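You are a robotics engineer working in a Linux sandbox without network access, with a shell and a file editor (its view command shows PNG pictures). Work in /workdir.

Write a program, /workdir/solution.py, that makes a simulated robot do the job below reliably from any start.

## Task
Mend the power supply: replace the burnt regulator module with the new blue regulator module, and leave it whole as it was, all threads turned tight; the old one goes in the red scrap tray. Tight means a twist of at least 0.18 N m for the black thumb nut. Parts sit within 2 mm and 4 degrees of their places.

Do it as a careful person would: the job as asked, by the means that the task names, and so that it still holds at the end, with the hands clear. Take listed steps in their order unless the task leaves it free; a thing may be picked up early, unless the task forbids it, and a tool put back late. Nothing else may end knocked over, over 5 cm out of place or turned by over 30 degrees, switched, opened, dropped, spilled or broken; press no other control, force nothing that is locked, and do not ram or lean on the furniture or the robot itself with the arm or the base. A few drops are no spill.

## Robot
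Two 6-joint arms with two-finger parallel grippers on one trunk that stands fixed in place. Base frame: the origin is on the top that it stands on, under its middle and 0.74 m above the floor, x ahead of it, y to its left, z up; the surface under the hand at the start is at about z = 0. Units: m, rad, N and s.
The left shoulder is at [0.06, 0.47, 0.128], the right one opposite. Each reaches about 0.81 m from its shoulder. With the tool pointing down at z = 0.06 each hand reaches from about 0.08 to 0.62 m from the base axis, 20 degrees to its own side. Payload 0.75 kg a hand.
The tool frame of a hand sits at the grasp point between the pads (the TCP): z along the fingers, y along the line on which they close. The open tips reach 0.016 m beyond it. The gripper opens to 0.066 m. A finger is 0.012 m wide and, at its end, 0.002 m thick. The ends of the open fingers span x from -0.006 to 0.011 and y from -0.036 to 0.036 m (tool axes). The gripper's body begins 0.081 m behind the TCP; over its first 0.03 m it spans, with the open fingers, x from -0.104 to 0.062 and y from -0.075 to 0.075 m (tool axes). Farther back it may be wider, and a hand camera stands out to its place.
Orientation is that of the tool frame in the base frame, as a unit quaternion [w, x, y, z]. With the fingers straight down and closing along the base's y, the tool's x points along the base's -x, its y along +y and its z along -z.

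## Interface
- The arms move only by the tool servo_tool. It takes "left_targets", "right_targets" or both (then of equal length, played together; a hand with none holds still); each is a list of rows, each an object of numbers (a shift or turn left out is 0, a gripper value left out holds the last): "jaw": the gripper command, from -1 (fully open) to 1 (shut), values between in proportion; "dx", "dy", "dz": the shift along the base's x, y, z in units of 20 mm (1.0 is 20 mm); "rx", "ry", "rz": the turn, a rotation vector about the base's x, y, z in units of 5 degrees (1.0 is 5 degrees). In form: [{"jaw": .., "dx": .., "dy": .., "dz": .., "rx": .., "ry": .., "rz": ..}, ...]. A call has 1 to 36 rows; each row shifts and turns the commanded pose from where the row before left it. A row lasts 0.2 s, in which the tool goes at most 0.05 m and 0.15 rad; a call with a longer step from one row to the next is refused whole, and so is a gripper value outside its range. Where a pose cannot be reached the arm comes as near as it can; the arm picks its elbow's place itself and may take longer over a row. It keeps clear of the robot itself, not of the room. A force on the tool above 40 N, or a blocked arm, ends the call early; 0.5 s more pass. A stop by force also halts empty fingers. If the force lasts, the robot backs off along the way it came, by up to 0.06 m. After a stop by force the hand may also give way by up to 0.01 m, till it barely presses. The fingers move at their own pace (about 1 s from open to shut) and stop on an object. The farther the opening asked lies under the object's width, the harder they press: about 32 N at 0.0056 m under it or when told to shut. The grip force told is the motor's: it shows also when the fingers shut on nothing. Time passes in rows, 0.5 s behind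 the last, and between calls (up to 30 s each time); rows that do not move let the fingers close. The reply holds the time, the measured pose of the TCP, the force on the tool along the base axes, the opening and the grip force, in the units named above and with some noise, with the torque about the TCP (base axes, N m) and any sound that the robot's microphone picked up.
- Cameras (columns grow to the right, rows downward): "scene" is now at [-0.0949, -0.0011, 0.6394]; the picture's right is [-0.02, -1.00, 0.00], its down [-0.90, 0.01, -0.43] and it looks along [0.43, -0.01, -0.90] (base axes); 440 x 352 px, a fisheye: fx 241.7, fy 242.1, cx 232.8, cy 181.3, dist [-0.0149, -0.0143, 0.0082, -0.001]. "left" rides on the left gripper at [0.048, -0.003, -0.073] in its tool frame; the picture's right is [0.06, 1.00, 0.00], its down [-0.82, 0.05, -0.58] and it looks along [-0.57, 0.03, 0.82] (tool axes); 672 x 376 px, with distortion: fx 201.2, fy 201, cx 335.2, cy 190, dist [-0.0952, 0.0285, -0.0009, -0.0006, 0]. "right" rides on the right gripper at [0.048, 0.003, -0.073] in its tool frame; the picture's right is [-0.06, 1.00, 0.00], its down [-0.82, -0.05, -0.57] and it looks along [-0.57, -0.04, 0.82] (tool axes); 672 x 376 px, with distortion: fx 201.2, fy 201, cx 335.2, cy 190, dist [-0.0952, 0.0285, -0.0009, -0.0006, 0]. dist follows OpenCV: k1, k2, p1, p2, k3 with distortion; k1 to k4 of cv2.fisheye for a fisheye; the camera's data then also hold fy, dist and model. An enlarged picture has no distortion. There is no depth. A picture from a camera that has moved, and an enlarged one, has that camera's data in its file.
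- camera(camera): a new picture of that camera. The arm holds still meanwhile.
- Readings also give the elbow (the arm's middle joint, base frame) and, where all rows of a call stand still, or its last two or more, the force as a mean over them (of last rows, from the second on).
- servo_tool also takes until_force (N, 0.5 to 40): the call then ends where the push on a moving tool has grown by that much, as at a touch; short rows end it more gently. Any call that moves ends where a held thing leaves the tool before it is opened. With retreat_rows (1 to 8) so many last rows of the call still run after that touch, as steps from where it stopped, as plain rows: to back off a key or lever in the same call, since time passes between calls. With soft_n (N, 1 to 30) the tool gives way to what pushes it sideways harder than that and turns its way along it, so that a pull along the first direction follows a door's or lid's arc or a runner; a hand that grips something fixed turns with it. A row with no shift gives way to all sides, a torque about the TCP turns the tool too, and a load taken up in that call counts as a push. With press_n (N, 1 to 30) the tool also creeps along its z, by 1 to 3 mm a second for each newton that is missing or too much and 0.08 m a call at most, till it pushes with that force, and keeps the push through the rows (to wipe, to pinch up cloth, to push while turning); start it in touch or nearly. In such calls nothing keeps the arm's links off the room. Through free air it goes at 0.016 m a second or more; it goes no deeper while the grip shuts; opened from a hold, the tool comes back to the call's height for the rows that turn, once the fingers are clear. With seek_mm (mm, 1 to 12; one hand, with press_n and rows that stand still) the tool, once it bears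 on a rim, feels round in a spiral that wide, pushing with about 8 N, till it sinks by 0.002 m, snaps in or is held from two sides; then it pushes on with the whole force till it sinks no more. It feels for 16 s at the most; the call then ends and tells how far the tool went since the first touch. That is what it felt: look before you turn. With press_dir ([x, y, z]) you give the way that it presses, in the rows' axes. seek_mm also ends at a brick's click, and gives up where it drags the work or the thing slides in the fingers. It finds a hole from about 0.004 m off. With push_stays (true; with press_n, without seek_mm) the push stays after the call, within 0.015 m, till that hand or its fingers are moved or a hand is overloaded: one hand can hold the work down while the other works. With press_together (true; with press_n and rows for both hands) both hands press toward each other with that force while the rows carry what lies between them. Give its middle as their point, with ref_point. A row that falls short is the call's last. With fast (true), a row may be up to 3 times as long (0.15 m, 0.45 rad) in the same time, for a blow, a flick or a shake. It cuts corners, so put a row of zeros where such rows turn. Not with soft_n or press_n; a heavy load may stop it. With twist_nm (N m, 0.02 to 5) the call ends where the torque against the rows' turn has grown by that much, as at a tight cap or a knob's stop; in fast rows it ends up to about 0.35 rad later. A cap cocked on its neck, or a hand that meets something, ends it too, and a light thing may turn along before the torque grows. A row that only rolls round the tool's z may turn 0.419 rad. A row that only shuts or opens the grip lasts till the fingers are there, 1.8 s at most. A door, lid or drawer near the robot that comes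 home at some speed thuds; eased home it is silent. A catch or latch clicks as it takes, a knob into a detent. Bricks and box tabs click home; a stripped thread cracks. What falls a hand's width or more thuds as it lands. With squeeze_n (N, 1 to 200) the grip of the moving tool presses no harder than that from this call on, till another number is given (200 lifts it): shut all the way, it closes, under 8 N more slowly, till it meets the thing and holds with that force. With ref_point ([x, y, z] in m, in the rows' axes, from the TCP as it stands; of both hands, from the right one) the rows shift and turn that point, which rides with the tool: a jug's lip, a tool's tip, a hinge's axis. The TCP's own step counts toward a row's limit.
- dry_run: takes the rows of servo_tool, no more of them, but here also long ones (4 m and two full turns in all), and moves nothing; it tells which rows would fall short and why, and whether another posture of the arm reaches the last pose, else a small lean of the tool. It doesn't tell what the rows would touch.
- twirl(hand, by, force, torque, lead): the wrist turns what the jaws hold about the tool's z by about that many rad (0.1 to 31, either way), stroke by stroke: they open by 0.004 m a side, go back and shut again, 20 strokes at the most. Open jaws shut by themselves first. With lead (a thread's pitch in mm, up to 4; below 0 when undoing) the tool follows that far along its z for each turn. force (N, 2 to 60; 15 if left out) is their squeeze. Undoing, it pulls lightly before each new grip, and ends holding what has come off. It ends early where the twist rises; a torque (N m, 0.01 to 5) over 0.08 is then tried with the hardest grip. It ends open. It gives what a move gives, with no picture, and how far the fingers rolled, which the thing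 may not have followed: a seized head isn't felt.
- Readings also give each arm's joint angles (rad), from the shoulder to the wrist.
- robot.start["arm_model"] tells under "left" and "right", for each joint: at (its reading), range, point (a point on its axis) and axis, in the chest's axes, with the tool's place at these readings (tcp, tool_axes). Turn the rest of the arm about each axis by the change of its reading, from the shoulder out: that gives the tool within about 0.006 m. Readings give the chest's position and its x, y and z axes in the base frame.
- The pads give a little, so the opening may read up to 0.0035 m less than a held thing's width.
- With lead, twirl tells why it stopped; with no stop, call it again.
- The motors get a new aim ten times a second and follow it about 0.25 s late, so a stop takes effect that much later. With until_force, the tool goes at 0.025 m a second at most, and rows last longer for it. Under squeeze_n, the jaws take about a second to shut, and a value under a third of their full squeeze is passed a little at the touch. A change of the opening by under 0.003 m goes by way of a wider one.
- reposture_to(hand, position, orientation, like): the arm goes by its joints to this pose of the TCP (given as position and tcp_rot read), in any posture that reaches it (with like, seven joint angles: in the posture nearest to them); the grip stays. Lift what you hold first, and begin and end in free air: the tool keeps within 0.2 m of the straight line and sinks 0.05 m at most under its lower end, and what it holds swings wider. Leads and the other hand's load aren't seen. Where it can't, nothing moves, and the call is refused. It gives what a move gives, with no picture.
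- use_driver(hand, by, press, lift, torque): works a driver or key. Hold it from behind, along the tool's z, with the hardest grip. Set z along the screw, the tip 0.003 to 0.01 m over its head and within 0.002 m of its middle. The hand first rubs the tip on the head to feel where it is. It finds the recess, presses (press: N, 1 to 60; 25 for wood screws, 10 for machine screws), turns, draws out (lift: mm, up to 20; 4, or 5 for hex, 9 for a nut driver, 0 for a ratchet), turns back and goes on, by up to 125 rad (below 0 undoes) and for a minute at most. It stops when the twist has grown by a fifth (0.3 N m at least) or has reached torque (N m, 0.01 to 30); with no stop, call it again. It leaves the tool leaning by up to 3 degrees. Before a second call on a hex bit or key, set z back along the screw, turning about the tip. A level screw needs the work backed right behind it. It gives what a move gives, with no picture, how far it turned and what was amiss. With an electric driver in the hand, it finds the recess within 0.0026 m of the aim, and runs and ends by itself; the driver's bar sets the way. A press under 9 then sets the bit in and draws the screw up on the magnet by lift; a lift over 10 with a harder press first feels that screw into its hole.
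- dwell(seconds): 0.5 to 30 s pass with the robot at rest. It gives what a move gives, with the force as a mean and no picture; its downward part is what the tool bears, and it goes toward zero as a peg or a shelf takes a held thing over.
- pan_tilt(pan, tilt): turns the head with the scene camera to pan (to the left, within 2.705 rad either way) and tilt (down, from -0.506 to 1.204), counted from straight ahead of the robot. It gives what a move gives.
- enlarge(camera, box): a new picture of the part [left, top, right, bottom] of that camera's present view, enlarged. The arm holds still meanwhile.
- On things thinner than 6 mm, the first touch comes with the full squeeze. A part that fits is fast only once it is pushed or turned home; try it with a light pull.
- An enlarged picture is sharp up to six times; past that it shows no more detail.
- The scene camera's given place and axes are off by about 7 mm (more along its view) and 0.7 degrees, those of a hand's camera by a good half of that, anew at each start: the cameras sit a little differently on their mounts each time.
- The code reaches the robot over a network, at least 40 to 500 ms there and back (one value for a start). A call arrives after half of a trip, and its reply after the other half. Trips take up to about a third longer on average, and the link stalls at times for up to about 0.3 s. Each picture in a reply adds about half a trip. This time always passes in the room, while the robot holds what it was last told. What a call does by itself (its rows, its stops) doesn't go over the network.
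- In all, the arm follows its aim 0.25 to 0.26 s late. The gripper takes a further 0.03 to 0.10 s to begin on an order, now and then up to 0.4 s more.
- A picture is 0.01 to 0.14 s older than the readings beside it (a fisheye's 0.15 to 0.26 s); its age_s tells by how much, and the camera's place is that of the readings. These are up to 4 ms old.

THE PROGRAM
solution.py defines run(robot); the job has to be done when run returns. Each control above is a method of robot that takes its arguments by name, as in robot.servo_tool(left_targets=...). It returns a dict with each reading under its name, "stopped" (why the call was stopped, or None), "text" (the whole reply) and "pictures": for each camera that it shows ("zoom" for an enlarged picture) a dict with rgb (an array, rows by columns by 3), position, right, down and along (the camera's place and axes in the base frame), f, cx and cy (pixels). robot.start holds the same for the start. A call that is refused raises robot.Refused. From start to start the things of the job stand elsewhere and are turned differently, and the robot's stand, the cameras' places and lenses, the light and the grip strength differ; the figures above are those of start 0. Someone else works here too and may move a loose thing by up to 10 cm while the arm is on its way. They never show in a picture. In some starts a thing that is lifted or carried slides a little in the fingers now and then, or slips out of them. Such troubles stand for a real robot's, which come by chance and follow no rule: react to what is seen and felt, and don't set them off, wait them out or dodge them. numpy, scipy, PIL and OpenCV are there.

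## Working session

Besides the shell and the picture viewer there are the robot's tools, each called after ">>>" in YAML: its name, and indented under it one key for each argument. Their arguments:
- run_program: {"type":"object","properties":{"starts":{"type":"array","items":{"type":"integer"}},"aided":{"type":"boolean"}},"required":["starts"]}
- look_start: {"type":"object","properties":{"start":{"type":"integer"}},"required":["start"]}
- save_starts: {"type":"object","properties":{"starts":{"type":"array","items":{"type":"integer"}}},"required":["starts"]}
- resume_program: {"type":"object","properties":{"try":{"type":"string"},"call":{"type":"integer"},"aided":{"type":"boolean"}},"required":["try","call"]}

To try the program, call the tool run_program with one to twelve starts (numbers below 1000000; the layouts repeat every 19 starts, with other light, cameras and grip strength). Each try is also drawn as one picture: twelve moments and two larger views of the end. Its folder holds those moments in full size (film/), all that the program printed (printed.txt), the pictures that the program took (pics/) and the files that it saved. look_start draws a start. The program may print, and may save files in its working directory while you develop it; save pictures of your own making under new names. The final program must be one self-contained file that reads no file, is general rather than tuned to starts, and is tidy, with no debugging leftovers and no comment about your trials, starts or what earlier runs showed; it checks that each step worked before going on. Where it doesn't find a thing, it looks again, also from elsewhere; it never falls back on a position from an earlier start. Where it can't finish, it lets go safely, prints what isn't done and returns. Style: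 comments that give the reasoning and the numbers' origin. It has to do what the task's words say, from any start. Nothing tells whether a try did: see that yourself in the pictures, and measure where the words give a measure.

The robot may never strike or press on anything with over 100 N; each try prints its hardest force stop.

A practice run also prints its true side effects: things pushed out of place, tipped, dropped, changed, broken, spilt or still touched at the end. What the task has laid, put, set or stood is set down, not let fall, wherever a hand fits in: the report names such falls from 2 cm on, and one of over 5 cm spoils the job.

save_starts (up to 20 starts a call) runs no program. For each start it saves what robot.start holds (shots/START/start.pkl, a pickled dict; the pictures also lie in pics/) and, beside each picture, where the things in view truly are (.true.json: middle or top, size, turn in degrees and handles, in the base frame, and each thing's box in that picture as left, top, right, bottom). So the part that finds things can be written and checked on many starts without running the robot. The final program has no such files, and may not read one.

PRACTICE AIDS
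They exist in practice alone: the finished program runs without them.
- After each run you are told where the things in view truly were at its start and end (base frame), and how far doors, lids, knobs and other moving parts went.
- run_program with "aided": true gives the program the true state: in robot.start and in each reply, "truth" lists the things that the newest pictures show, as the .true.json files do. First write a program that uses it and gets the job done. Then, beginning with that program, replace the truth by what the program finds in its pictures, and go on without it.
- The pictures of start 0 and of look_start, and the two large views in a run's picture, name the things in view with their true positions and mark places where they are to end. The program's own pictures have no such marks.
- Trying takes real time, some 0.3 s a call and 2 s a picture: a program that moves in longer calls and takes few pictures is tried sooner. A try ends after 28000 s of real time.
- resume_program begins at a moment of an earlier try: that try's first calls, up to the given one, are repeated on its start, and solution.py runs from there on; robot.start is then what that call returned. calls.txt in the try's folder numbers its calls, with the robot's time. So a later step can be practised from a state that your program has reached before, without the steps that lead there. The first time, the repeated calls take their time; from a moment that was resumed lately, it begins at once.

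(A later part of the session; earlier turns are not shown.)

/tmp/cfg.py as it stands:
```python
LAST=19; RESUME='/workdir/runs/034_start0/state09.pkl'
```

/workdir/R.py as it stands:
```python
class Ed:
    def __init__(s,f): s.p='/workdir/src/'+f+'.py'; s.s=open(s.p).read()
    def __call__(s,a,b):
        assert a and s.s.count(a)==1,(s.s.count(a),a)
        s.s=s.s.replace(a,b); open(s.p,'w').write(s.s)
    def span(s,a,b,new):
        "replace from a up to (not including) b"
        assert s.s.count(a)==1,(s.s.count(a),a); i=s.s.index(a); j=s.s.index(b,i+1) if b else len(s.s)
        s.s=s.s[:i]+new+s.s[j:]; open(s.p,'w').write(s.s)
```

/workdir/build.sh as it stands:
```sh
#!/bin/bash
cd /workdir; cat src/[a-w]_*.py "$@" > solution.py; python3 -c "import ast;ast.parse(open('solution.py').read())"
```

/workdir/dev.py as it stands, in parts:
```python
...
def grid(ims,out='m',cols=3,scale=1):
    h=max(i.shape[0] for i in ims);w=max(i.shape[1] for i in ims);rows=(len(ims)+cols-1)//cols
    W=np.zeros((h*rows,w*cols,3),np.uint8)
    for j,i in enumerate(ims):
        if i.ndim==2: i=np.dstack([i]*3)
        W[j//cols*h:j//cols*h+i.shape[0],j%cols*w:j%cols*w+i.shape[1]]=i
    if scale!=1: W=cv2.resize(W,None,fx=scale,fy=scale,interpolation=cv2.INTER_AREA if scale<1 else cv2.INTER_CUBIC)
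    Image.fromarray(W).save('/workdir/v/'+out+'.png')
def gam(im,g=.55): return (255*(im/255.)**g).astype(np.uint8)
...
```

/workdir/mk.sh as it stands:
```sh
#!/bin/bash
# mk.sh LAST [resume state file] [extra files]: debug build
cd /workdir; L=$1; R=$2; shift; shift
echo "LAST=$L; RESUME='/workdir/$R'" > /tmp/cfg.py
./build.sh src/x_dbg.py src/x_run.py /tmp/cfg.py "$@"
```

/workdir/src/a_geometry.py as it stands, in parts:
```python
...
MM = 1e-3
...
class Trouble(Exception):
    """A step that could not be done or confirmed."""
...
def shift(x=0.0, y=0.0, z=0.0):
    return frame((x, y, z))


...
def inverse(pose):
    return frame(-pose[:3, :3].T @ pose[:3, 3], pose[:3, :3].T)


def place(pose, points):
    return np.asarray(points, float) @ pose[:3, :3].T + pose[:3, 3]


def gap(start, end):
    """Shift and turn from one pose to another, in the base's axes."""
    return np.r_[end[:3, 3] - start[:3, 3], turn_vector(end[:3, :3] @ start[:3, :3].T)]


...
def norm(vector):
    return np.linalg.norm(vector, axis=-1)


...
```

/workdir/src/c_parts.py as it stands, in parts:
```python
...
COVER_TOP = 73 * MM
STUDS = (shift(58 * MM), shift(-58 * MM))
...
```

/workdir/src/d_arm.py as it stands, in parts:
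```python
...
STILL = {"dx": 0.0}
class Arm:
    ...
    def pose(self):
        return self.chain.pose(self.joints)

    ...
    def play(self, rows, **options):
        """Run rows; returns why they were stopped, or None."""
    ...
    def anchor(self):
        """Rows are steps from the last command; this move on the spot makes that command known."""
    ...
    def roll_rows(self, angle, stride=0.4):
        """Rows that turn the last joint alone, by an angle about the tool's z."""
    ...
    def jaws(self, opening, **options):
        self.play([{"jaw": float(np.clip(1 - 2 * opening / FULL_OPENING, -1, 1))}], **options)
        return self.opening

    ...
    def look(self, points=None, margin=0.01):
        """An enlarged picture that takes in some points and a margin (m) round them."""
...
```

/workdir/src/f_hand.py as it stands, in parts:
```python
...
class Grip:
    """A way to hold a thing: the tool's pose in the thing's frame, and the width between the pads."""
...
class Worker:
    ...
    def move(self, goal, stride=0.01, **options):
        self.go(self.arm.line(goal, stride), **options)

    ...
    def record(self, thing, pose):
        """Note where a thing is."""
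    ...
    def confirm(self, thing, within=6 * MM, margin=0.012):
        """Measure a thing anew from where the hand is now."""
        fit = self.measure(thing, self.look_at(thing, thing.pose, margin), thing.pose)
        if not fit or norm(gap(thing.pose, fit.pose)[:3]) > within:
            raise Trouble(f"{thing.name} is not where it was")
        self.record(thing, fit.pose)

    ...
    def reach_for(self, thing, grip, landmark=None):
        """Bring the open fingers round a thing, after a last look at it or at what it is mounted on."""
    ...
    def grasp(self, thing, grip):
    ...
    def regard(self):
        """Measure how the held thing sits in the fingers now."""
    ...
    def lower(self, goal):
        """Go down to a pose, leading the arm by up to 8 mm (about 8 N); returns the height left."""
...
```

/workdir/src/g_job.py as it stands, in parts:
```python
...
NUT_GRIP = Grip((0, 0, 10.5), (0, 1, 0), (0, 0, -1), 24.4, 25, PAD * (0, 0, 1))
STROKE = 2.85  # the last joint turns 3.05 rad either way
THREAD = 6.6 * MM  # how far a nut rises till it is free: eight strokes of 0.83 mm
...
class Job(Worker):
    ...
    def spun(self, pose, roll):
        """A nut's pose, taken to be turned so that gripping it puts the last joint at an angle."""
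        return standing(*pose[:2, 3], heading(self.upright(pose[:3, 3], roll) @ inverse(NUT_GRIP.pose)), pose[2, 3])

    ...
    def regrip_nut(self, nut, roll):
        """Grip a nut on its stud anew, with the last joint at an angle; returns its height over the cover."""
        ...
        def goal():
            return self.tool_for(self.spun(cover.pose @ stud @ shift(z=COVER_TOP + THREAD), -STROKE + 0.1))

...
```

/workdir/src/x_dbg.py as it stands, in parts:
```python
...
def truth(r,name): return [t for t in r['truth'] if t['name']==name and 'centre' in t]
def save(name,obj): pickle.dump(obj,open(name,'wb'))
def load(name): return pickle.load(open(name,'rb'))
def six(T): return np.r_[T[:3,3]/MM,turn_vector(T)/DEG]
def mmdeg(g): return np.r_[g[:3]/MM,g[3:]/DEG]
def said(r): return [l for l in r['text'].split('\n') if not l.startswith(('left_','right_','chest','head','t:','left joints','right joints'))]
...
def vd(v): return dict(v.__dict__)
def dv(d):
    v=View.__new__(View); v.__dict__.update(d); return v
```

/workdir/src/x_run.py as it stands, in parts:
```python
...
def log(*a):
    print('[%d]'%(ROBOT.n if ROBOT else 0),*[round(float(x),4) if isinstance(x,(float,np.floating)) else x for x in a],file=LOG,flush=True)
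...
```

>>> resume_program:
  try: "034_start0"
  call: 491
  aided: true

```text
start 0: the program ran to its end; ended at 951 s after 85 calls; force stops 0; side effects: none; picture: runs/035_start0/film.png
truly, at the start (base frame, m): power supply chassis middle [0.314, 0.06, 0.042], turned -56.0 degrees; power supply cover middle [0.314, 0.06, 0.053], turned -56.0 degrees; blue regulator module middle [0.395, 0.209, 0.01], turned -114.0 degrees; black thumb nut middle [0.282, 0.109, 0.079], turned -56.0 degrees; black thumb nut middle [0.346, 0.012, 0.079], turned -56.0 degrees; red scrap tray top [0.43, 0.325, 0.004], turned -47.0 degrees; serial card middle [0.298, -0.127, 0.044], turned -90.0 degrees; video card middle [0.266, -0.127, 0.044], turned -90.0 degrees; processor card middle [0.33, -0.127, 0.044], turned -90.0 degrees; memory card middle [0.234, -0.127, 0.044], turned -90.0 degrees; sound card middle [0.362, -0.127, 0.044], turned -90.0 degrees; program card middle [0.394, -0.127, 0.044], turned -90.0 degrees; pink card holder middle [0.315, -0.127, 0.018], turned -90.0 degrees; spacer sleeve middle [0.452, -0.077, 0.046], turned 90.0 degrees; red scrap tray middle [0.43, 0.325, 0.014], turned 133.0 degrees; spacer sleeve middle [0.452, -0.123, 0.046], turned 90.0 degrees
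truly, at the end (base frame, m): power supply chassis middle [0.291, 0.068, 0.042], turned -41.0 degrees; power supply cover middle [0.291, 0.068, 0.053], turned -41.0 degrees; blue regulator module middle [0.316, 0.054, 0.042], turned -41.0 degrees; black thumb nut middle [0.132, 0.072, 0.007], turned 30.0 degrees; black thumb nut middle [0.335, 0.03, 0.085], turned -57.0 degrees; burnt regulator module middle [0.416, 0.333, 0.022], turned 52.0 degrees; red scrap tray top [0.43, 0.325, 0.004], turned -47.0 degrees; processor card middle [0.33, -0.127, 0.044], turned -90.0 degrees; sound card middle [0.362, -0.127, 0.044], turned -90.0 degrees; spacer sleeve middle [0.452, -0.077, 0.046], turned 90.0 degrees; serial card middle [0.298, -0.127, 0.044], turned -90.0 degrees; program card middle [0.394, -0.127, 0.044], turned -90.0 degrees; video card middle [0.266, -0.127, 0.044], turned -90.0 degrees; pink card holder middle [0.315, -0.127, 0.018], turned -90.0 degrees; memory card middle [0.234, -0.127, 0.044], turned -90.0 degrees; spacer sleeve middle [0.452, -0.123, 0.046], turned 90.0 degrees
FAILED 11 tighten the first nut 576 Trouble('a thumb nut is not where it was')
```

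```bash
cd /workdir && ./L 035 | cut -c1-170
```

```text
[491] ===== 9 put the cover on 0 cpu 0.4918
[491] travel 1 5 18
[494] fit the chassis 787 0.89 0.83 [-0.02 -0.28 -0.04 -0.03 0.02 -0.01]
[494] truth the chassis [299.1 76.54 41.2 ] off [ 7.1 7.54 -0.8 ] yaw -41.0
[494] travel 1 11 18
[497] fit cover (312, 312, [-0.89, 0.65, -0.1 , 0.02, 0.08, -1.63]))
[497] truth the cover [479.79 180.7 43.16] off [ 5.79 12.7 -0.84] yaw -73.0
[498] travel 5 15 12
[501] fit cover (188, 188, [-0.27, -0.01, 0.13, 0.2 , -0.13, 0.01]))
[501] truth the cover [479.4 180.51 43.29] off [ 5.4 12.51 -0.71] yaw -73.0
[508] at [-0.01 0.55 4.04 -0.06 -0.35 -0.14]
[510] grasp the cover 0.0132 32.4
[513] fit cover (161, 161, [ 0.07, 0.59, -0.3 , 0.08, 0.37, -0.1 ]))
[513] in hand the cover [-0.7 0.19 4.19 0.81 0.38 -0.04]
[513] truth the cover [480.47 181.04 79.37] off [ 4.47 12.04 -0.63] yaw -73.0
[513] travel 7 11 12
[516] fit the chassis 950 0.86 0.76 [-1.1 1.11 -0.02 0.03 -0.06 0.15]
[516] truth the chassis [297.95 77.64 41.18] off [ 5.95 8.64 -0.82] yaw -41.0
[516] travel 7 12 6
[519] fit cover (164, 164, [ 0.24, 0.17, 0.01, 0.18, -0.18, 0.04]))
[519] in hand the cover [-0.73 0.04 4.17 0.55 0.36 -0.08]
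[519] truth the cover [296.8 77.94 143.29] off [7.8 7.94 0.29] yaw -41.0
[524] hover [-0.08 0.13 24.63 -0.35 -0.23 0.2 ]
[527] down [-0.23 -0.05 1.06 -0.13 -0.15 0.21] [-0.5 0.8 0.4]
[528] down [-0.15 -0.75 0.13 -0.23 -0.11 0.1 ] [ 1.1 -0.3 7.7]
[530] fit cover (164, 164, [-0.52, 1.06, 0.02, 0.66, 0.33, -0.12]))
[530] in hand the cover [-0.8 0.02 4.19 0.26 1.03 0.04]
[530] truth the cover [297.85 76.72 52.61] off [ 6.85 8.72 -0.39] yaw -41.0
[530] cover on [ 0.2 -0.5 0.43 0.3 0.33 -0.02]
[530] truth the cover [297.96 77.63 52.18] off [ 6.96 9.63 -0.82] yaw -41.0
[532] travel 1 8 7
[536] fit cover (312, 312, [ 0.17, -0.95, 0.67, 0.11, 0.04, 0. ]))
[536] truth the cover [298.17 76.58 52.85] off [ 7.17 8.58 -0.15] yaw -41.0
[536] ===== 10 start the first nut 888.6 cpu 2.5041
[536] travel 1 12 12
[539] fit a thumb nut 92 0.85 0.94 [-0.72 0.84 -0. -0.01 -0. -1.21]
[539] truth a thumb nut [379.74 200.09 6.52] off [ 3.74 10.09 -0.48] yaw -138.0
[540] travel 1 19 8
[543] fit a thumb nut 106 0.85 0.93 [ 0.02 -0.62 -0. -0.03 0.02 -0.84]
[543] truth a thumb nut [379.77 199.47 6.52] off [ 3.77 9.47 -0.48] yaw -138.0
[551] at [-0.68 0.84 1.58 0.04 -0.1 -0.05]
[553] grasp a thumb nut 0.0235 22.6
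[556] fit a thumb nut 87 0.97 0.91 [-0.16 1.84 -2.12 0.02 -0.16 0.28]
[556] in hand a thumb nut [-1.05 0.13 3.52 0.06 -0.03 -0.33]
[556] truth a thumb nut [379.18 201.95 27.99] off [ 4.18 10.95 -2.01] yaw -140.0
[556] travel 5 21 9
[559] fit a thumb nut 80 0.87 0.85 [-0.16 -0.21 0.42 -1.17 -0.26 -0.04]
[559] in hand a thumb nut [-1.29 0.34 3.1 0.11 1.17 -0.29]
[559] truth a thumb nut [340.71 39.07 115. ] off [ 7.71 10.07 -1. ] yaw -90.0
[561] fit cover (154, 154, [ 0.45, -0.41, -0.26, -0.38, -0.13, -0.03]))
[561] truth the cover [298.5 76.53 52.59] off [ 7.5 8.53 -0.41] yaw -41.0
[570] hover [-0.38 -0.04 8.25 -0.19 -0.1 -0.12]
[571] down [ 0.35 0.31 -1.42 -0.1 -0.16 -0.32] [ 1.6 -0.2 1.9]
[571] ===== 11 tighten the first nut 941.1 cpu 3.2601
[572] stroke 0 -2.8356 [ 0.28 0. -0.02] [ 4.2 -4.9 11.2] []
[576] fit a thumb nut 31 0.29 0.63 [-0.38 -0.79 -0.19 -0.03 0. -0. ]
[576] Traceback (most recent call last):
 File "solution.py", line 1863, in run
 try: PERFORM(job,step)
 ~~~~~~~^^^^^^^^^^
 File "solution.py", line 1867, in <lambda>
 PERFORM=lambda job,step: step()
 ~~~~^^
 File "solution.py", line 1784, in <lambda>
 ("tighten the first nut", lambda: self.tighten_nut(self.nuts[0]))]
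 ~~~~~~~~~~~~~~~~^^^^^^^^^^^^^^
 File "solution.py", line 1765, in tighten_nut
 self.regrip_nut(nut, -STROKE)
 ~~~~~~~~~~~~~~~^^^^^^^^^^^^^^
 File "solution.py", line 1614, in regrip_nut
 raise Trouble("a thumb nut is not where it was")
<run_path>.Trouble: a thumb nut is not where it was
```

```bash
cd /workdir && python3 - <<'E'
from dev import *
H=[dv(v) for v in load('runs/035_start0/hole.pkl')]
ims=[gam(np.array(Image.open('runs/035_start0/f%04d_0.jpg'%n)),.7) for n in (516,559,561,576)]+[gam(v.rgb,.7) for v in H]
grid(ims,cols=3)
E
```

```text
(no output)
```

View /workdir/v/m.png

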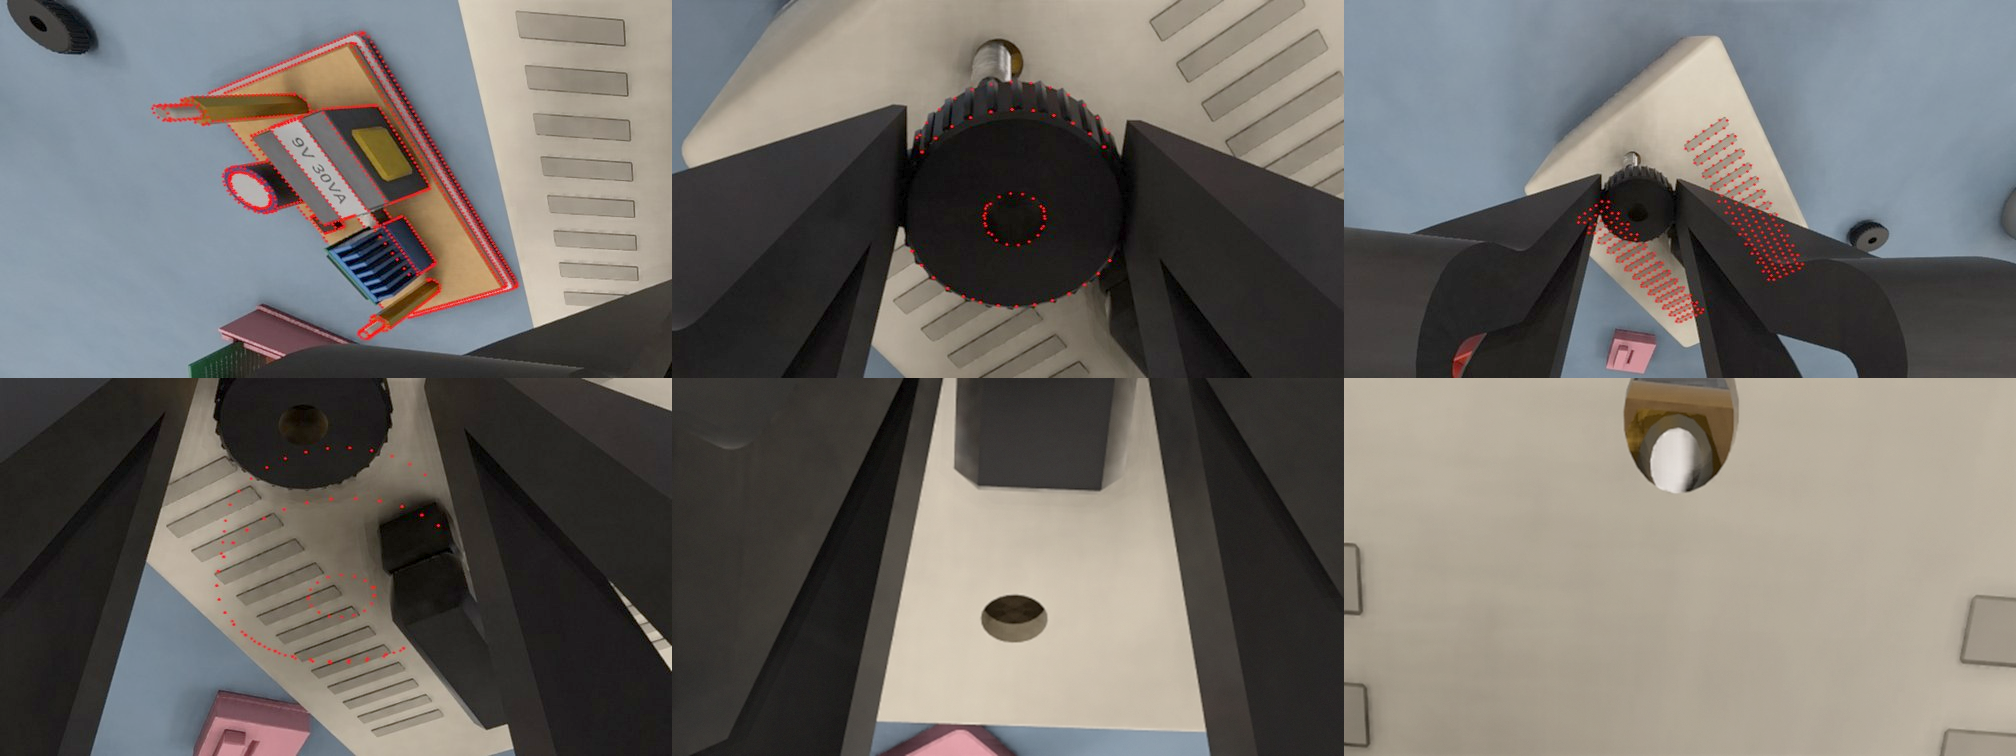

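```bash
cd /workdir && python3 - <<'E'
from R import Ed
r=Ed('f_hand')
r('''        self.move(goal, 0.005, free=False)
        log('at', mmdeg(gap(goal, self.arm.pose)))  #D
''','''        aim = goal
        for _ in range(3):  # friction in the shoulder may hold the hand up by a few millimetres
            self.move(aim, 0.005, free=False)
            short = gap(self.arm.pose, goal)[2]
            log('at', mmdeg(gap(goal, self.arm.pose)))  #D
            if abs(short) < 1.5 * MM:
                break
            aim = shift(z=np.clip(short, -3 * MM, 3 * MM)) @ aim
''')
r=Ed('g_job')
r('''        left = self.lower(goal())
        nut.mount = stud @ shift(z=COVER_TOP + THREAD)
''','''        left = self.lower(goal())
        self.regard()
        nut.mount = inverse(cover.pose) @ nut.pose
        log('on stud', six(nut.mount))  #D
''')
r("        save('hole.pkl', [vd(arm.look(place(chassis.pose @ stud, [(0, 0, 0.09)]), 0.01)) for stud in STUDS])  #D\n","")
E
./mk.sh 19 runs/035_start0/state10.pkl
```

```text
(no output)
```

>>> resume_program:
  try: "035_start0"
  call: 536
  aided: true

```text
start 0: the program ran to its end; ended at 1016 s after 77 calls; force stops 0; side effects: psu nut is still touched; picture: runs/036_start0/film.png
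truly, at the start (base frame, m): power supply chassis middle [0.314, 0.06, 0.042], turned -56.0 degrees; power supply cover middle [0.314, 0.06, 0.053], turned -56.0 degrees; blue regulator module middle [0.395, 0.209, 0.01], turned -114.0 degrees; black thumb nut middle [0.282, 0.109, 0.079], turned -56.0 degrees; black thumb nut middle [0.346, 0.012, 0.079], turned -56.0 degrees; red scrap tray top [0.43, 0.325, 0.004], turned -47.0 degrees; serial card middle [0.298, -0.127, 0.044], turned -90.0 degrees; video card middle [0.266, -0.127, 0.044], turned -90.0 degrees; processor card middle [0.33, -0.127, 0.044], turned -90.0 degrees; memory card middle [0.234, -0.127, 0.044], turned -90.0 degrees; sound card middle [0.362, -0.127, 0.044], turned -90.0 degrees; program card middle [0.394, -0.127, 0.044], turned -90.0 degrees; pink card holder middle [0.315, -0.127, 0.018], turned -90.0 degrees; spacer sleeve middle [0.452, -0.077, 0.046], turned 90.0 degrees; red scrap tray middle [0.43, 0.325, 0.014], turned 133.0 degrees; spacer sleeve middle [0.452, -0.123, 0.046], turned 90.0 degrees
truly, at the end (base frame, m): power supply chassis middle [0.291, 0.068, 0.042], turned -42.0 degrees; power supply cover middle [0.29, 0.068, 0.053], turned -42.0 degrees; blue regulator module middle [0.315, 0.053, 0.042], turned -42.0 degrees; black thumb nut middle [0.132, 0.072, 0.007], turned 30.0 degrees; black thumb nut middle [0.334, 0.03, 0.079], turned -124.0 degrees; burnt regulator module middle [0.416, 0.333, 0.022], turned 52.0 degrees; red scrap tray top [0.43, 0.325, 0.004], turned -47.0 degrees; processor card middle [0.33, -0.127, 0.044], turned -90.0 degrees; sound card middle [0.362, -0.127, 0.044], turned -90.0 degrees; spacer sleeve middle [0.452, -0.077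, 0.046], turned 90.0 degrees; serial card middle [0.298, -0.127, 0.044], turned -90.0 degrees; program card middle [0.394, -0.127, 0.044], turned -90.0 degrees; video card middle [0.266, -0.127, 0.044], turned -90.0 degrees; pink card holder middle [0.315, -0.127, 0.018], turned -90.0 degrees; memory card middle [0.234, -0.127, 0.044], turned -90.0 degrees; spacer sleeve middle [0.452, -0.123, 0.046], turned 90.0 degrees
FAILED 11 tighten the first nut 613 Trouble('end')
```

```bash
cd /workdir && ./L 036 | grep -v "grasp\|travel" | cut -c1-250
```

```text
[536] ===== 10 start the first nut 0 cpu 0.4332
[539] fit a thumb nut 90 0.83 0.93 [-0.55 0.84 -0. 0. 0.01 -0.82]
[539] truth a thumb nut [379.91 200.09 6.52] off [ 3.91 10.09 -0.48] yaw -138.0
[543] fit a thumb nut 108 0.89 0.93 [-0.19 -0.37 0.02 -0.01 0.02 -1.47]
[543] truth a thumb nut [379.72 199.73 6.54] off [ 3.72 9.73 -0.46] yaw -138.0
[552] at [-0.55 0.61 0.25 0.09 0.08 -0.15]
[557] fit a thumb nut 80 0.86 0.91 [-0.52 1.22 -2.06 -0.31 0.94 0.17]
[557] in hand a thumb nut [-0.71 -0.04 2.02 -0.4 0.85 -0.32]
[557] truth a thumb nut [379.43 201.63 27.39] off [ 4.43 10.63 -1.61] yaw -139.0
[560] fit a thumb nut 75 0.82 0.84 [-0.03 0.09 -0.11 0.06 -1.11 -0.4 ]
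[560] in hand a thumb nut [-0.85 0.37 2.13 0.7 0.99 0.08]
[560] truth a thumb nut [341.92 40.19 114.43] off [ 7.92 10.19 -1.57] yaw -89.0
[562] fit cover (149, 150, [ 0.95, -0.25, -0.38, -0.32, -0.15, 0.05]))
[562] truth the cover [298.99 76.62 52.48] off [ 7.99 8.62 -0.52] yaw -41.0
[564] hover [-0.07 -0.26 6.91 -0.05 0.06 0.17]
[565] down [ 0.88 -0.42 2.09 -0.21 0.06 -0.05] [-0.3 -0.6 10. ]
[566] down [ 0.35 -0. -1.91 -0.21 0.06 -0.1 ] [ 0.8 -1.4 12.8]
[568] fit a thumb nut 75 0.82 0.85 [-0.3 0.81 0.1 -0.38 -0.05 0.21]
[568] in hand a thumb nut [-1.84 0.51 2.04 0.68 1.37 -0.13]
[568] truth a thumb nut [343.64 40.12 83.73] off [ 7.64 10.12 -1.27] yaw -91.0
[568] on stud [ 57.81 0.54 77.31 -0.66 0.37 140.5 ]
[568] ===== 11 tighten the first nut 935.3 cpu 1.2264
[569] stroke 0 -2.8291 [ 0.26 -0.06 0.01] [-2.2 3.1 3.1] []
[573] fit a thumb nut 114 0.9 0.82 [ 0.06 -0.19 0.17 -0.02 0. -0. ]
[573] nut 4.477 [ 0.3 -0.62 -6.38 1.08 1.16 -0.12]
[577] stroke 1 -2.8373 [0.25 0.03 0.05] [ 7. -11. 3.7] []
[581] fit a thumb nut 99 0.84 0.84 [-0.17 0.31 -1.6 0.01 -0.01 -0. ]
[581] nut 2.8797 [ 0.97 -0.14 -2.24 -0.03 0.13 -0.13]
[584] stroke 2 -2.8341 [0.29 0.08 0.02] [ 6.7 -9.6 4.8] []
[588] fit a thumb nut 103 0.83 0.84 [ 0.33 -0.13 -0.45 -0.01 0.01 0. ]
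[588] nut 2.4315 [ 0.17 -0.25 -4.2 0.07 0.15 -0.24]
[592] stroke 3 -2.832 [0.22 0.03 0.01] [ 2.5 -3.5 0.9] []
[596] fit a thumb nut 94 0.78 0.85 [-0.27 0.35 -1.51 -0. -0.01 0. ]
[596] nut 0.9185 [ 1.59 -1.95 -1.07 -0.11 0.03 -0.21]
[599] stroke 4 -2.8328 [0.25 0.12 0.03] [ 6.4 -10.1 4.6] []
[603] fit a thumb nut 98 0.85 0.83 [-1.24 -1.26 -1.06 0.01 -0. 0. ]
[603] nut -0.1427 [ 1.82 -0.8 1.58 -0.03 0.14 -0.01]
[606] stroke 5 -2.8425 [0.21 0.05 0. ] [ 2.7 -3.9 0.7] []
[610] fit a thumb nut 82 0.71 0.82 [ 0.33 -0.39 -0.28 -0. -0.01 0. ]
[610] nut -0.4261 [ 2.34 0.16 -0.59 -0.06 0.12 -0.36]
[613] !! servo_tool [] stopped in row 13 (left hand): the torque grew by the amount asked; the commanded pose is now the measured one
[613] stroke 6 -1.5189 [-0.12 -0.06 -0.4 ] [-1.2 3. -0.1] ['stopped in row 13 (left hand): the torque grew by the amount asked; the commanded pose is now the measured one']
[613] Traceback (most recent call last):
 File "solution.py", line 1870, in run
 try: PERFORM(job,step)
 ~~~~~~~^^^^^^^^^^
 File "solution.py", line 1874, in <lambda>
 PERFORM=lambda job,step: step()
 ~~~~^^
 File "solution.py", line 1791, in <lambda>
 ("tighten the first nut", lambda: self.tighten_nut(self.nuts[0]))]
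 ~~~~~~~~~~~~~~~~^^^^^^^^^^^^^^
 File "solution.py", line 1777, in tighten_nut
 raise Trouble('end')
<run_path>.Trouble: end
```

```bash
cd /workdir && cat > src/x_e22.py <<'E'
def run(robot):
    def L(tag,r): print(tag,r['left_joint angles'][6],r['left_wrist_torque'],r['left_gripper_width'],r['left_grasp_force'],[l for l in r['text'].split('\n') if l.startswith(('heard','stopped'))])
    L('start',robot.start)
    r=robot.enlarge(camera='left',box=[200,100,470,300]); print([t for t in r['truth'] if 'nut' in t['name']])
    L('wait',robot.dwell(seconds=1))
    for k in range(14):
        L('roll',robot.servo_tool(left_targets=[{'rz':-0.6}]+[{'dx':0}]*2))
    L('sq',robot.servo_tool(left_targets=[{'jaw':1}],squeeze_n=200))
    for k in range(8):
        L('roll',robot.servo_tool(left_targets=[{'rz':-1.2}]+[{'dx':0}]*2))
    robot.servo_tool(left_targets=[{'jaw':-0.3}])
E
./build.sh src/x_e22.py
```

```text
(no output)
```

>>> resume_program:
  try: "036_start0"
  call: 613
  aided: true

```text
start 0: the program ran to its end; ended at 1051 s after 26 calls; force stops 0; side effects: none; picture: runs/037_start0/film.png
truly, at the start (base frame, m): power supply chassis middle [0.314, 0.06, 0.042], turned -56.0 degrees; power supply cover middle [0.314, 0.06, 0.053], turned -56.0 degrees; blue regulator module middle [0.395, 0.209, 0.01], turned -114.0 degrees; black thumb nut middle [0.282, 0.109, 0.079], turned -56.0 degrees; black thumb nut middle [0.346, 0.012, 0.079], turned -56.0 degrees; red scrap tray top [0.43, 0.325, 0.004], turned -47.0 degrees; serial card middle [0.298, -0.127, 0.044], turned -90.0 degrees; video card middle [0.266, -0.127, 0.044], turned -90.0 degrees; processor card middle [0.33, -0.127, 0.044], turned -90.0 degrees; memory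 card middle [0.234, -0.127, 0.044], turned -90.0 degrees; sound card middle [0.362, -0.127, 0.044], turned -90.0 degrees; program card middle [0.394, -0.127, 0.044], turned -90.0 degrees; pink card holder middle [0.315, -0.127, 0.018], turned -90.0 degrees; spacer sleeve middle [0.452, -0.077, 0.046], turned 90.0 degrees; red scrap tray middle [0.43, 0.325, 0.014], turned 133.0 degrees; spacer sleeve middle [0.452, -0.123, 0.046], turned 90.0 degrees
truly, at the end (base frame, m): power supply chassis middle [0.286, 0.082, 0.042], turned -40.0 degrees; power supply cover middle [0.286, 0.082, 0.053], turned -40.0 degrees; black thumb nut middle [0.132, 0.072, 0.007], turned 30.0 degrees; black thumb nut middle [0.331, 0.045, 0.079], turned -118.0 degrees; burnt regulator module middle [0.416, 0.333, 0.022], turned 52.0 degrees; red scrap tray top [0.43, 0.325, 0.004], turned -47.0 degrees; processor card middle [0.33, -0.127, 0.044], turned -90.0 degrees; sound card middle [0.362, -0.127, 0.044], turned -90.0 degrees; serial card middle [0.298, -0.127, 0.044], turned -90.0 degrees; spacer sleeve middle [0.452, -0.077, 0.046], turned 90.0 degrees; program card middle [0.394, -0.127, 0.044], turned -90.0 degrees; video card middle [0.266, -0.127, 0.044], turned -90.0 degrees; pink card holder middle [0.315, -0.127, 0.018], turned -90.0 degrees; memory card middle [0.234, -0.127, 0.044], turned -90.0 degrees; spacer sleeve middle [0.452, -0.123, 0.046], turned 90.0 degrees; pink peg holder middle [0.452, -0.127, 0.013], turned -90.0 degrees
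start -1.618 [0.23, 0.32, -0.16] 0.0232 23.9 ['stopped in row 14 (left hand): the torque grew by the amount asked; the commanded pose is now the measured one']
[{'name': 'black thumb nut', 'centre': [0.132, 0.072, 0.007], 'size': [0.025, 0.025, 0.013], 'yaw': 30.0, 'tilt': 0, 'foot_top_z': [0.0, 0.013]}, {'name': 'black thumb nut', 'centre': [0.332, 0.028, 0.079], 'size': [0.025, 0.025, 0.013], 'yaw': -104.0, 'tilt': 0, 'foot_top_z': [0.073, 0.086]}]
wait -1.606 [0.01, 0.03, -0.05] 0.0232 24.5 []
roll -1.639 [0.03, -0.09, 0.15] 0.023 23.0 []
roll -1.689 [-0.18, -0.24, 0.2] 0.0226 22.7 []
roll -1.744 [-0.13, -0.23, 0.2] 0.0225 21.5 []
roll -1.794 [-0.12, -0.18, 0.13] 0.0222 20.4 []
roll -1.852 [-0.24, -0.24, 0.2] 0.0219 20.0 []
roll -1.901 [0.12, 0.04, 0.19] 0.0218 19.5 []
roll -1.95 [-0.01, -0.07, 0.21] 0.0218 19.9 []
roll -2.009 [-0.34, -0.21, 0.08] 0.0213 18.0 []
roll -2.051 [0.06, -0.17, 0.26] 0.0213 18.8 []
roll -2.096 [-0.35, -0.13, 0.31] 0.0213 18.4 []
roll -2.152 [-0.36, -0.26, 0.34] 0.0213 19.1 []
roll -2.199 [0.09, 0.06, 0.32] 0.0213 18.1 []
roll -2.25 [-0.1, -0.12, 0.39] 0.0213 18.6 []
roll -2.323 [-0.43, -0.11, 0.07] 0.0194 22.5 []
sq -2.325 [-0.01, 0.06, 0.02] 0.0196 32.2 []
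roll -2.421 [-0.36, -0.25, 0.14] 0.0181 27.8 []
roll -2.525 [-0.33, -0.06, 0.15] 0.0169 23.7 []
roll -2.609 [-0.21, -0.3, 0.38] 0.0164 22.9 []
roll -2.717 [-0.46, -0.08, 0.29] 0.016 21.4 []
roll -2.843 [-0.25, -0.15, -0.04] 0.0111 31.7 []
roll -2.939 [-0.29, -0.16, 0.05] 0.0087 31.7 []
roll -3.033 [-0.03, 0.07, 0.16] 0.0077 31.6 []
roll -3.058 [-0.18, -0.06, 0.02] 0.0001 24.9 []
```

```bash
cd /workdir && cat > src/x_e23.py <<'E'
def yaws(self):
    r=self.robot.enlarge(camera='left',box=[100,20,570,370]); c=self.cover.pose[:3,3]
    n=min(truth(r,'black thumb nut'),key=lambda t:norm(t['centre']-self.arm.pose[:3,3])); v=(truth(r,'power supply cover') or [{'yaw':0,'centre':0}])[0]
    return n['yaw'],v['yaw'],n['centre']
def tighten_nut(self, nut):
    arm = self.arm
    NUT_GRIP.squeeze=10
    for stroke in range(12):
        if stroke: self.regrip_nut(nut, -STROKE)
        else: arm.jaws(0,squeeze_n=10)
        stopped = arm.play(arm.roll_rows(STROKE - arm.reading[5] * arm.roll_sign,0.16), twist_nm=0.1)
        log('stroke', stroke, arm.reading[5], arm.torque, arm.opening, arm.grip_force, stopped, yaws(self))
        if stopped: break
    else: raise Trouble('no stop')
    self.held=None; arm.jaws(NUT_GRIP.opening); arm.anchor()
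    self.move(shift(z=0.03)@arm.pose)
    self.confirm(self.cover,0.02)
    raise Trouble('end')
def final(self,nut):
    arm=self.arm
    G=Grip((0, 0, 10), (0, 1, 0), (0, 0, -1), 24.4, 200, np.array([XOFF,0,10])*MM)
    nut.mount=inverse(self.cover.pose)@self.spun(self.cover.pose@STUDS[0]@shift(z=COVER_TOP),-0.5); self.record(self.cover,self.cover.pose)
    self.reach_for(nut,G,self.cover); self.grasp(nut,G); self.regard()
    log('start',arm.reading[5],arm.torque,arm.opening,arm.grip_force,yaws(self))
    for k in range(24):
        arm.play(arm.roll_rows(0.05)+[STILL]*2)
        log('roll %.3f %.3f'%(arm.reading[5],arm.command[5]-arm.reading[5]),arm.torque,arm.opening,arm.grip_force,said(arm.reply),yaws(self))
    self.regard()
    arm.jaws(0.04)
XOFF=3.5
def both(self):
    try: tighten_nut(self,self.nuts[0])
    except Trouble as e: log(e)
_st=Job.steps
Job.steps=lambda self:_st(self)[:11]+[('run down',lambda:both(self)),('final',lambda:final(self,self.nuts[0]))]
E
./mk.sh 19 runs/036_start0/state11.pkl src/x_e23.py
```

```text
(no output)
```

>>> resume_program:
  try: "036_start0"
  call: 568
  aided: true

```text
start 0: the program ran to its end; ended at 1145 s after 127 calls; force stops 0; side effects: none; picture: runs/038_start0/film.png
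truly, at the start (base frame, m): power supply chassis middle [0.314, 0.06, 0.042], turned -56.0 degrees; power supply cover middle [0.314, 0.06, 0.053], turned -56.0 degrees; blue regulator module middle [0.395, 0.209, 0.01], turned -114.0 degrees; black thumb nut middle [0.282, 0.109, 0.079], turned -56.0 degrees; black thumb nut middle [0.346, 0.012, 0.079], turned -56.0 degrees; red scrap tray top [0.43, 0.325, 0.004], turned -47.0 degrees; serial card middle [0.298, -0.127, 0.044], turned -90.0 degrees; video card middle [0.266, -0.127, 0.044], turned -90.0 degrees; processor card middle [0.33, -0.127, 0.044], turned -90.0 degrees; memory card middle [0.234, -0.127, 0.044], turned -90.0 degrees; sound card middle [0.362, -0.127, 0.044], turned -90.0 degrees; program card middle [0.394, -0.127, 0.044], turned -90.0 degrees; pink card holder middle [0.315, -0.127, 0.018], turned -90.0 degrees; spacer sleeve middle [0.452, -0.077, 0.046], turned 90.0 degrees; red scrap tray middle [0.43, 0.325, 0.014], turned 133.0 degrees; spacer sleeve middle [0.452, -0.123, 0.046], turned 90.0 degrees
truly, at the end (base frame, m): power supply chassis middle [0.294, 0.075, 0.042], turned -37.0 degrees; power supply cover middle [0.293, 0.075, 0.053], turned -37.0 degrees; black thumb nut middle [0.132, 0.072, 0.007], turned 30.0 degrees; black thumb nut middle [0.34, 0.04, 0.079], turned -135.0 degrees; burnt regulator module middle [0.416, 0.333, 0.022], turned 52.0 degrees; red scrap tray top [0.43, 0.325, 0.004], turned -47.0 degrees; spacer sleeve middle [0.452, -0.077, 0.046], turned 90.0 degrees; processor card middle [0.33, -0.127, 0.044], turned -90.0 degrees; sound card middle [0.362, -0.127, 0.044], turned -90.0 degrees; serial card middle [0.298, -0.127, 0.044], turned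 -90.0 degrees; program card middle [0.394, -0.127, 0.044], turned -90.0 degrees; pink card holder middle [0.315, -0.127, 0.018], turned -90.0 degrees; video card middle [0.266, -0.127, 0.044], turned -90.0 degrees; spacer sleeve middle [0.452, -0.123, 0.046], turned 90.0 degrees; memory card middle [0.234, -0.127, 0.044], turned -90.0 degrees; pink peg holder middle [0.452, -0.127, 0.013], turned -90.0 degrees
```

```bash
cd /workdir && ./L 038 | grep -v "grasp\|travel\|truth\|fit" | cut -c1-250
```

```text
[568] ===== 11 run down 0 cpu 0.4313
[571] stroke 0 -2.8402 [ 0.21 -0.07 0. ] 0.0235 8.2 None (-54.0, -41.0, [0.336, 0.03, 0.085])
[575] nut 4.0239 [ 0.28 -1.39 -5.7 1. 1.09 0.05]
[580] stroke 1 -2.8352 [0.13 0.17 0.05] 0.023 9.2 None (-18.0, -41.0, [0.336, 0.03, 0.084])
[584] nut 3.0124 [ 0.89 -0.13 -3.64 0.11 0.13 -0.1 ]
[589] stroke 2 -2.8346 [ 0.2 -0.04 0. ] 0.0229 8.9 None (27.0, -40.0, [0.336, 0.032, 0.083])
[593] nut 1.8542 [-1.13 -1.25 -3.58 0.4 0.45 -0.58]
[598] stroke 3 -2.84 [-0.15 -0.09 0.08] 0.0228 8.5 None (72.0, -39.0, [0.338, 0.035, 0.082])
[602] nut 0.6148 [ 0.6 -1. -4.54 -0.01 0.14 -0.62]
[607] stroke 4 -2.8425 [0.3 0.04 0.02] 0.0229 8.6 None (117.0, -37.0, [0.339, 0.039, 0.081])
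[611] nut -0.0253 [ 0.65 -1.57 -2.99 0.16 0.26 -0.36]
[616] stroke 5 -2.8412 [0.11 0.1 0. ] 0.0229 9.1 None (162.0, -37.0, [0.34, 0.04, 0.08])
[620] nut -0.8552 [ 2.02 0.35 -3.69 -0.07 0.01 -0.05]
[624] !! servo_tool [] stopped in row 31 (left hand): the torque grew by the amount asked; the commanded pose is now the measured one
[625] stroke 6 -1.8109 [ 0.15 0.14 -0.17] 0.0229 8.3 stopped in row 31 (left hand): the torque grew by the amount asked; the commanded pose is now the measured one (-93.0, -37.0, [0.34, 0.04
[630] end
[630] ===== 12 final 1081.8 cpu 1.1715
[638] at [ 0.2 -0.08 -1.69 0.19 0.02 0. ]
[639] at [ 0.3 -0.07 -1.4 0.23 0.14 -0.43]
[643] in hand a thumb nut [-0.37 0.39 -0.73 1.15 0.84 -0.44]
[644] start 0.496 [0.08 0.33 0.01] 0.0226 31.7 (-93.0, -37.0, [0.34, 0.04, 0.079])
[646] roll 0.458 -0.012 [0.03 0.09 0.12] 0.0226 31.9 [] (-95.0, -37.0, [0.34, 0.04, 0.079])
[648] roll 0.407 -0.011 [ 0.04 -0.18 0.15] 0.0226 31.8 [] (-98.0, -37.0, [0.34, 0.04, 0.079])
[650] roll 0.362 -0.016 [-0.25 -0.18 0.2 ] 0.0226 32.5 [] (-101.0, -37.0, [0.34, 0.04, 0.079])
[652] roll 0.313 -0.017 [-0.13 -0.08 0.24] 0.0226 31.6 [] (-103.0, -37.0, [0.34, 0.04, 0.079])
[654] roll 0.269 -0.023 [-0.1 -0.23 0.27] 0.0226 32.0 [] (-106.0, -37.0, [0.34, 0.04, 0.079])
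[656] roll 0.221 -0.025 [-0.29 -0.3 0.3 ] 0.0226 31.5 [] (-109.0, -37.0, [0.34, 0.04, 0.079])
[658] roll 0.173 -0.027 [-0.2 -0.34 0.35] 0.0226 31.8 [] (-112.0, -37.0, [0.34, 0.04, 0.079])
[660] roll 0.122 -0.026 [-0.17 0.09 0.39] 0.0226 31.8 [] (-114.0, -37.0, [0.34, 0.04, 0.079])
[662] roll 0.078 -0.032 [-0.12 -0.12 0.4 ] 0.0226 31.9 [] (-117.0, -37.0, [0.34, 0.04, 0.079])
[664] roll 0.024 -0.028 [-0.06 -0.31 0.44] 0.0226 31.7 [] (-120.0, -37.0, [0.34, 0.04, 0.079])
[666] roll -0.017 -0.037 [-0.15 0.31 0.48] 0.0226 32.0 [] (-122.0, -37.0, [0.34, 0.04, 0.079])
[668] roll -0.064 -0.040 [-0.21 0.25 0.5 ] 0.0226 32.0 [] (-125.0, -37.0, [0.34, 0.04, 0.079])
[670] roll -0.113 -0.041 [-0.17 0.12 0.5 ] 0.0227 31.9 [] (-127.0, -37.0, [0.34, 0.04, 0.079])
[672] roll -0.161 -0.043 [-0.11 -0.15 0.57] 0.0227 31.6 [] (-130.0, -37.0, [0.34, 0.04, 0.079])
[674] roll -0.210 -0.044 [0. 0.05 0.54] 0.0225 32.6 [] (-130.0, -37.0, [0.34, 0.04, 0.079])
[676] roll -0.264 -0.040 [-0.2 -0.08 0.55] 0.0233 32.2 [] (-131.0, -37.0, [0.34, 0.04, 0.079])
[678] roll -0.313 -0.041 [0.12 0.17 0.48] 0.0236 31.5 [] (-132.0, -37.0, [0.34, 0.04, 0.079])
[680] roll -0.368 -0.036 [-0.02 0.05 0.46] 0.0237 31.9 [] (-132.0, -37.0, [0.34, 0.04, 0.079])
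[682] roll -0.421 -0.033 [-0.11 0.09 0.44] 0.024 31.9 [] (-133.0, -37.0, [0.34, 0.04, 0.079])
[684] roll -0.471 -0.033 [-0.21 0.03 0.42] 0.0243 31.9 [] (-133.0, -37.0, [0.34, 0.04, 0.079])
[686] roll -0.527 -0.027 [-0.08 0.19 0.38] 0.0243 31.7 [] (-134.0, -37.0, [0.34, 0.04, 0.079])
[688] roll -0.576 -0.028 [-0.27 -0.06 0.3 ] 0.0243 32.0 [] (-134.0, -37.0, [0.34, 0.04, 0.079])
[690] roll -0.627 -0.027 [-0.03 0.23 0.28] 0.0243 32.3 [] (-134.0, -37.0, [0.34, 0.04, 0.079])
[692] roll -0.684 -0.020 [-0.08 0.02 0.25] 0.024 32.2 [] (-134.0, -37.0, [0.34, 0.04, 0.079])
[694] in hand a thumb nut [ 0.9 0.34 -1.02 0.27 0.89 -1.09]
[695] ===== end 1145.2 cpu 1.8775
```

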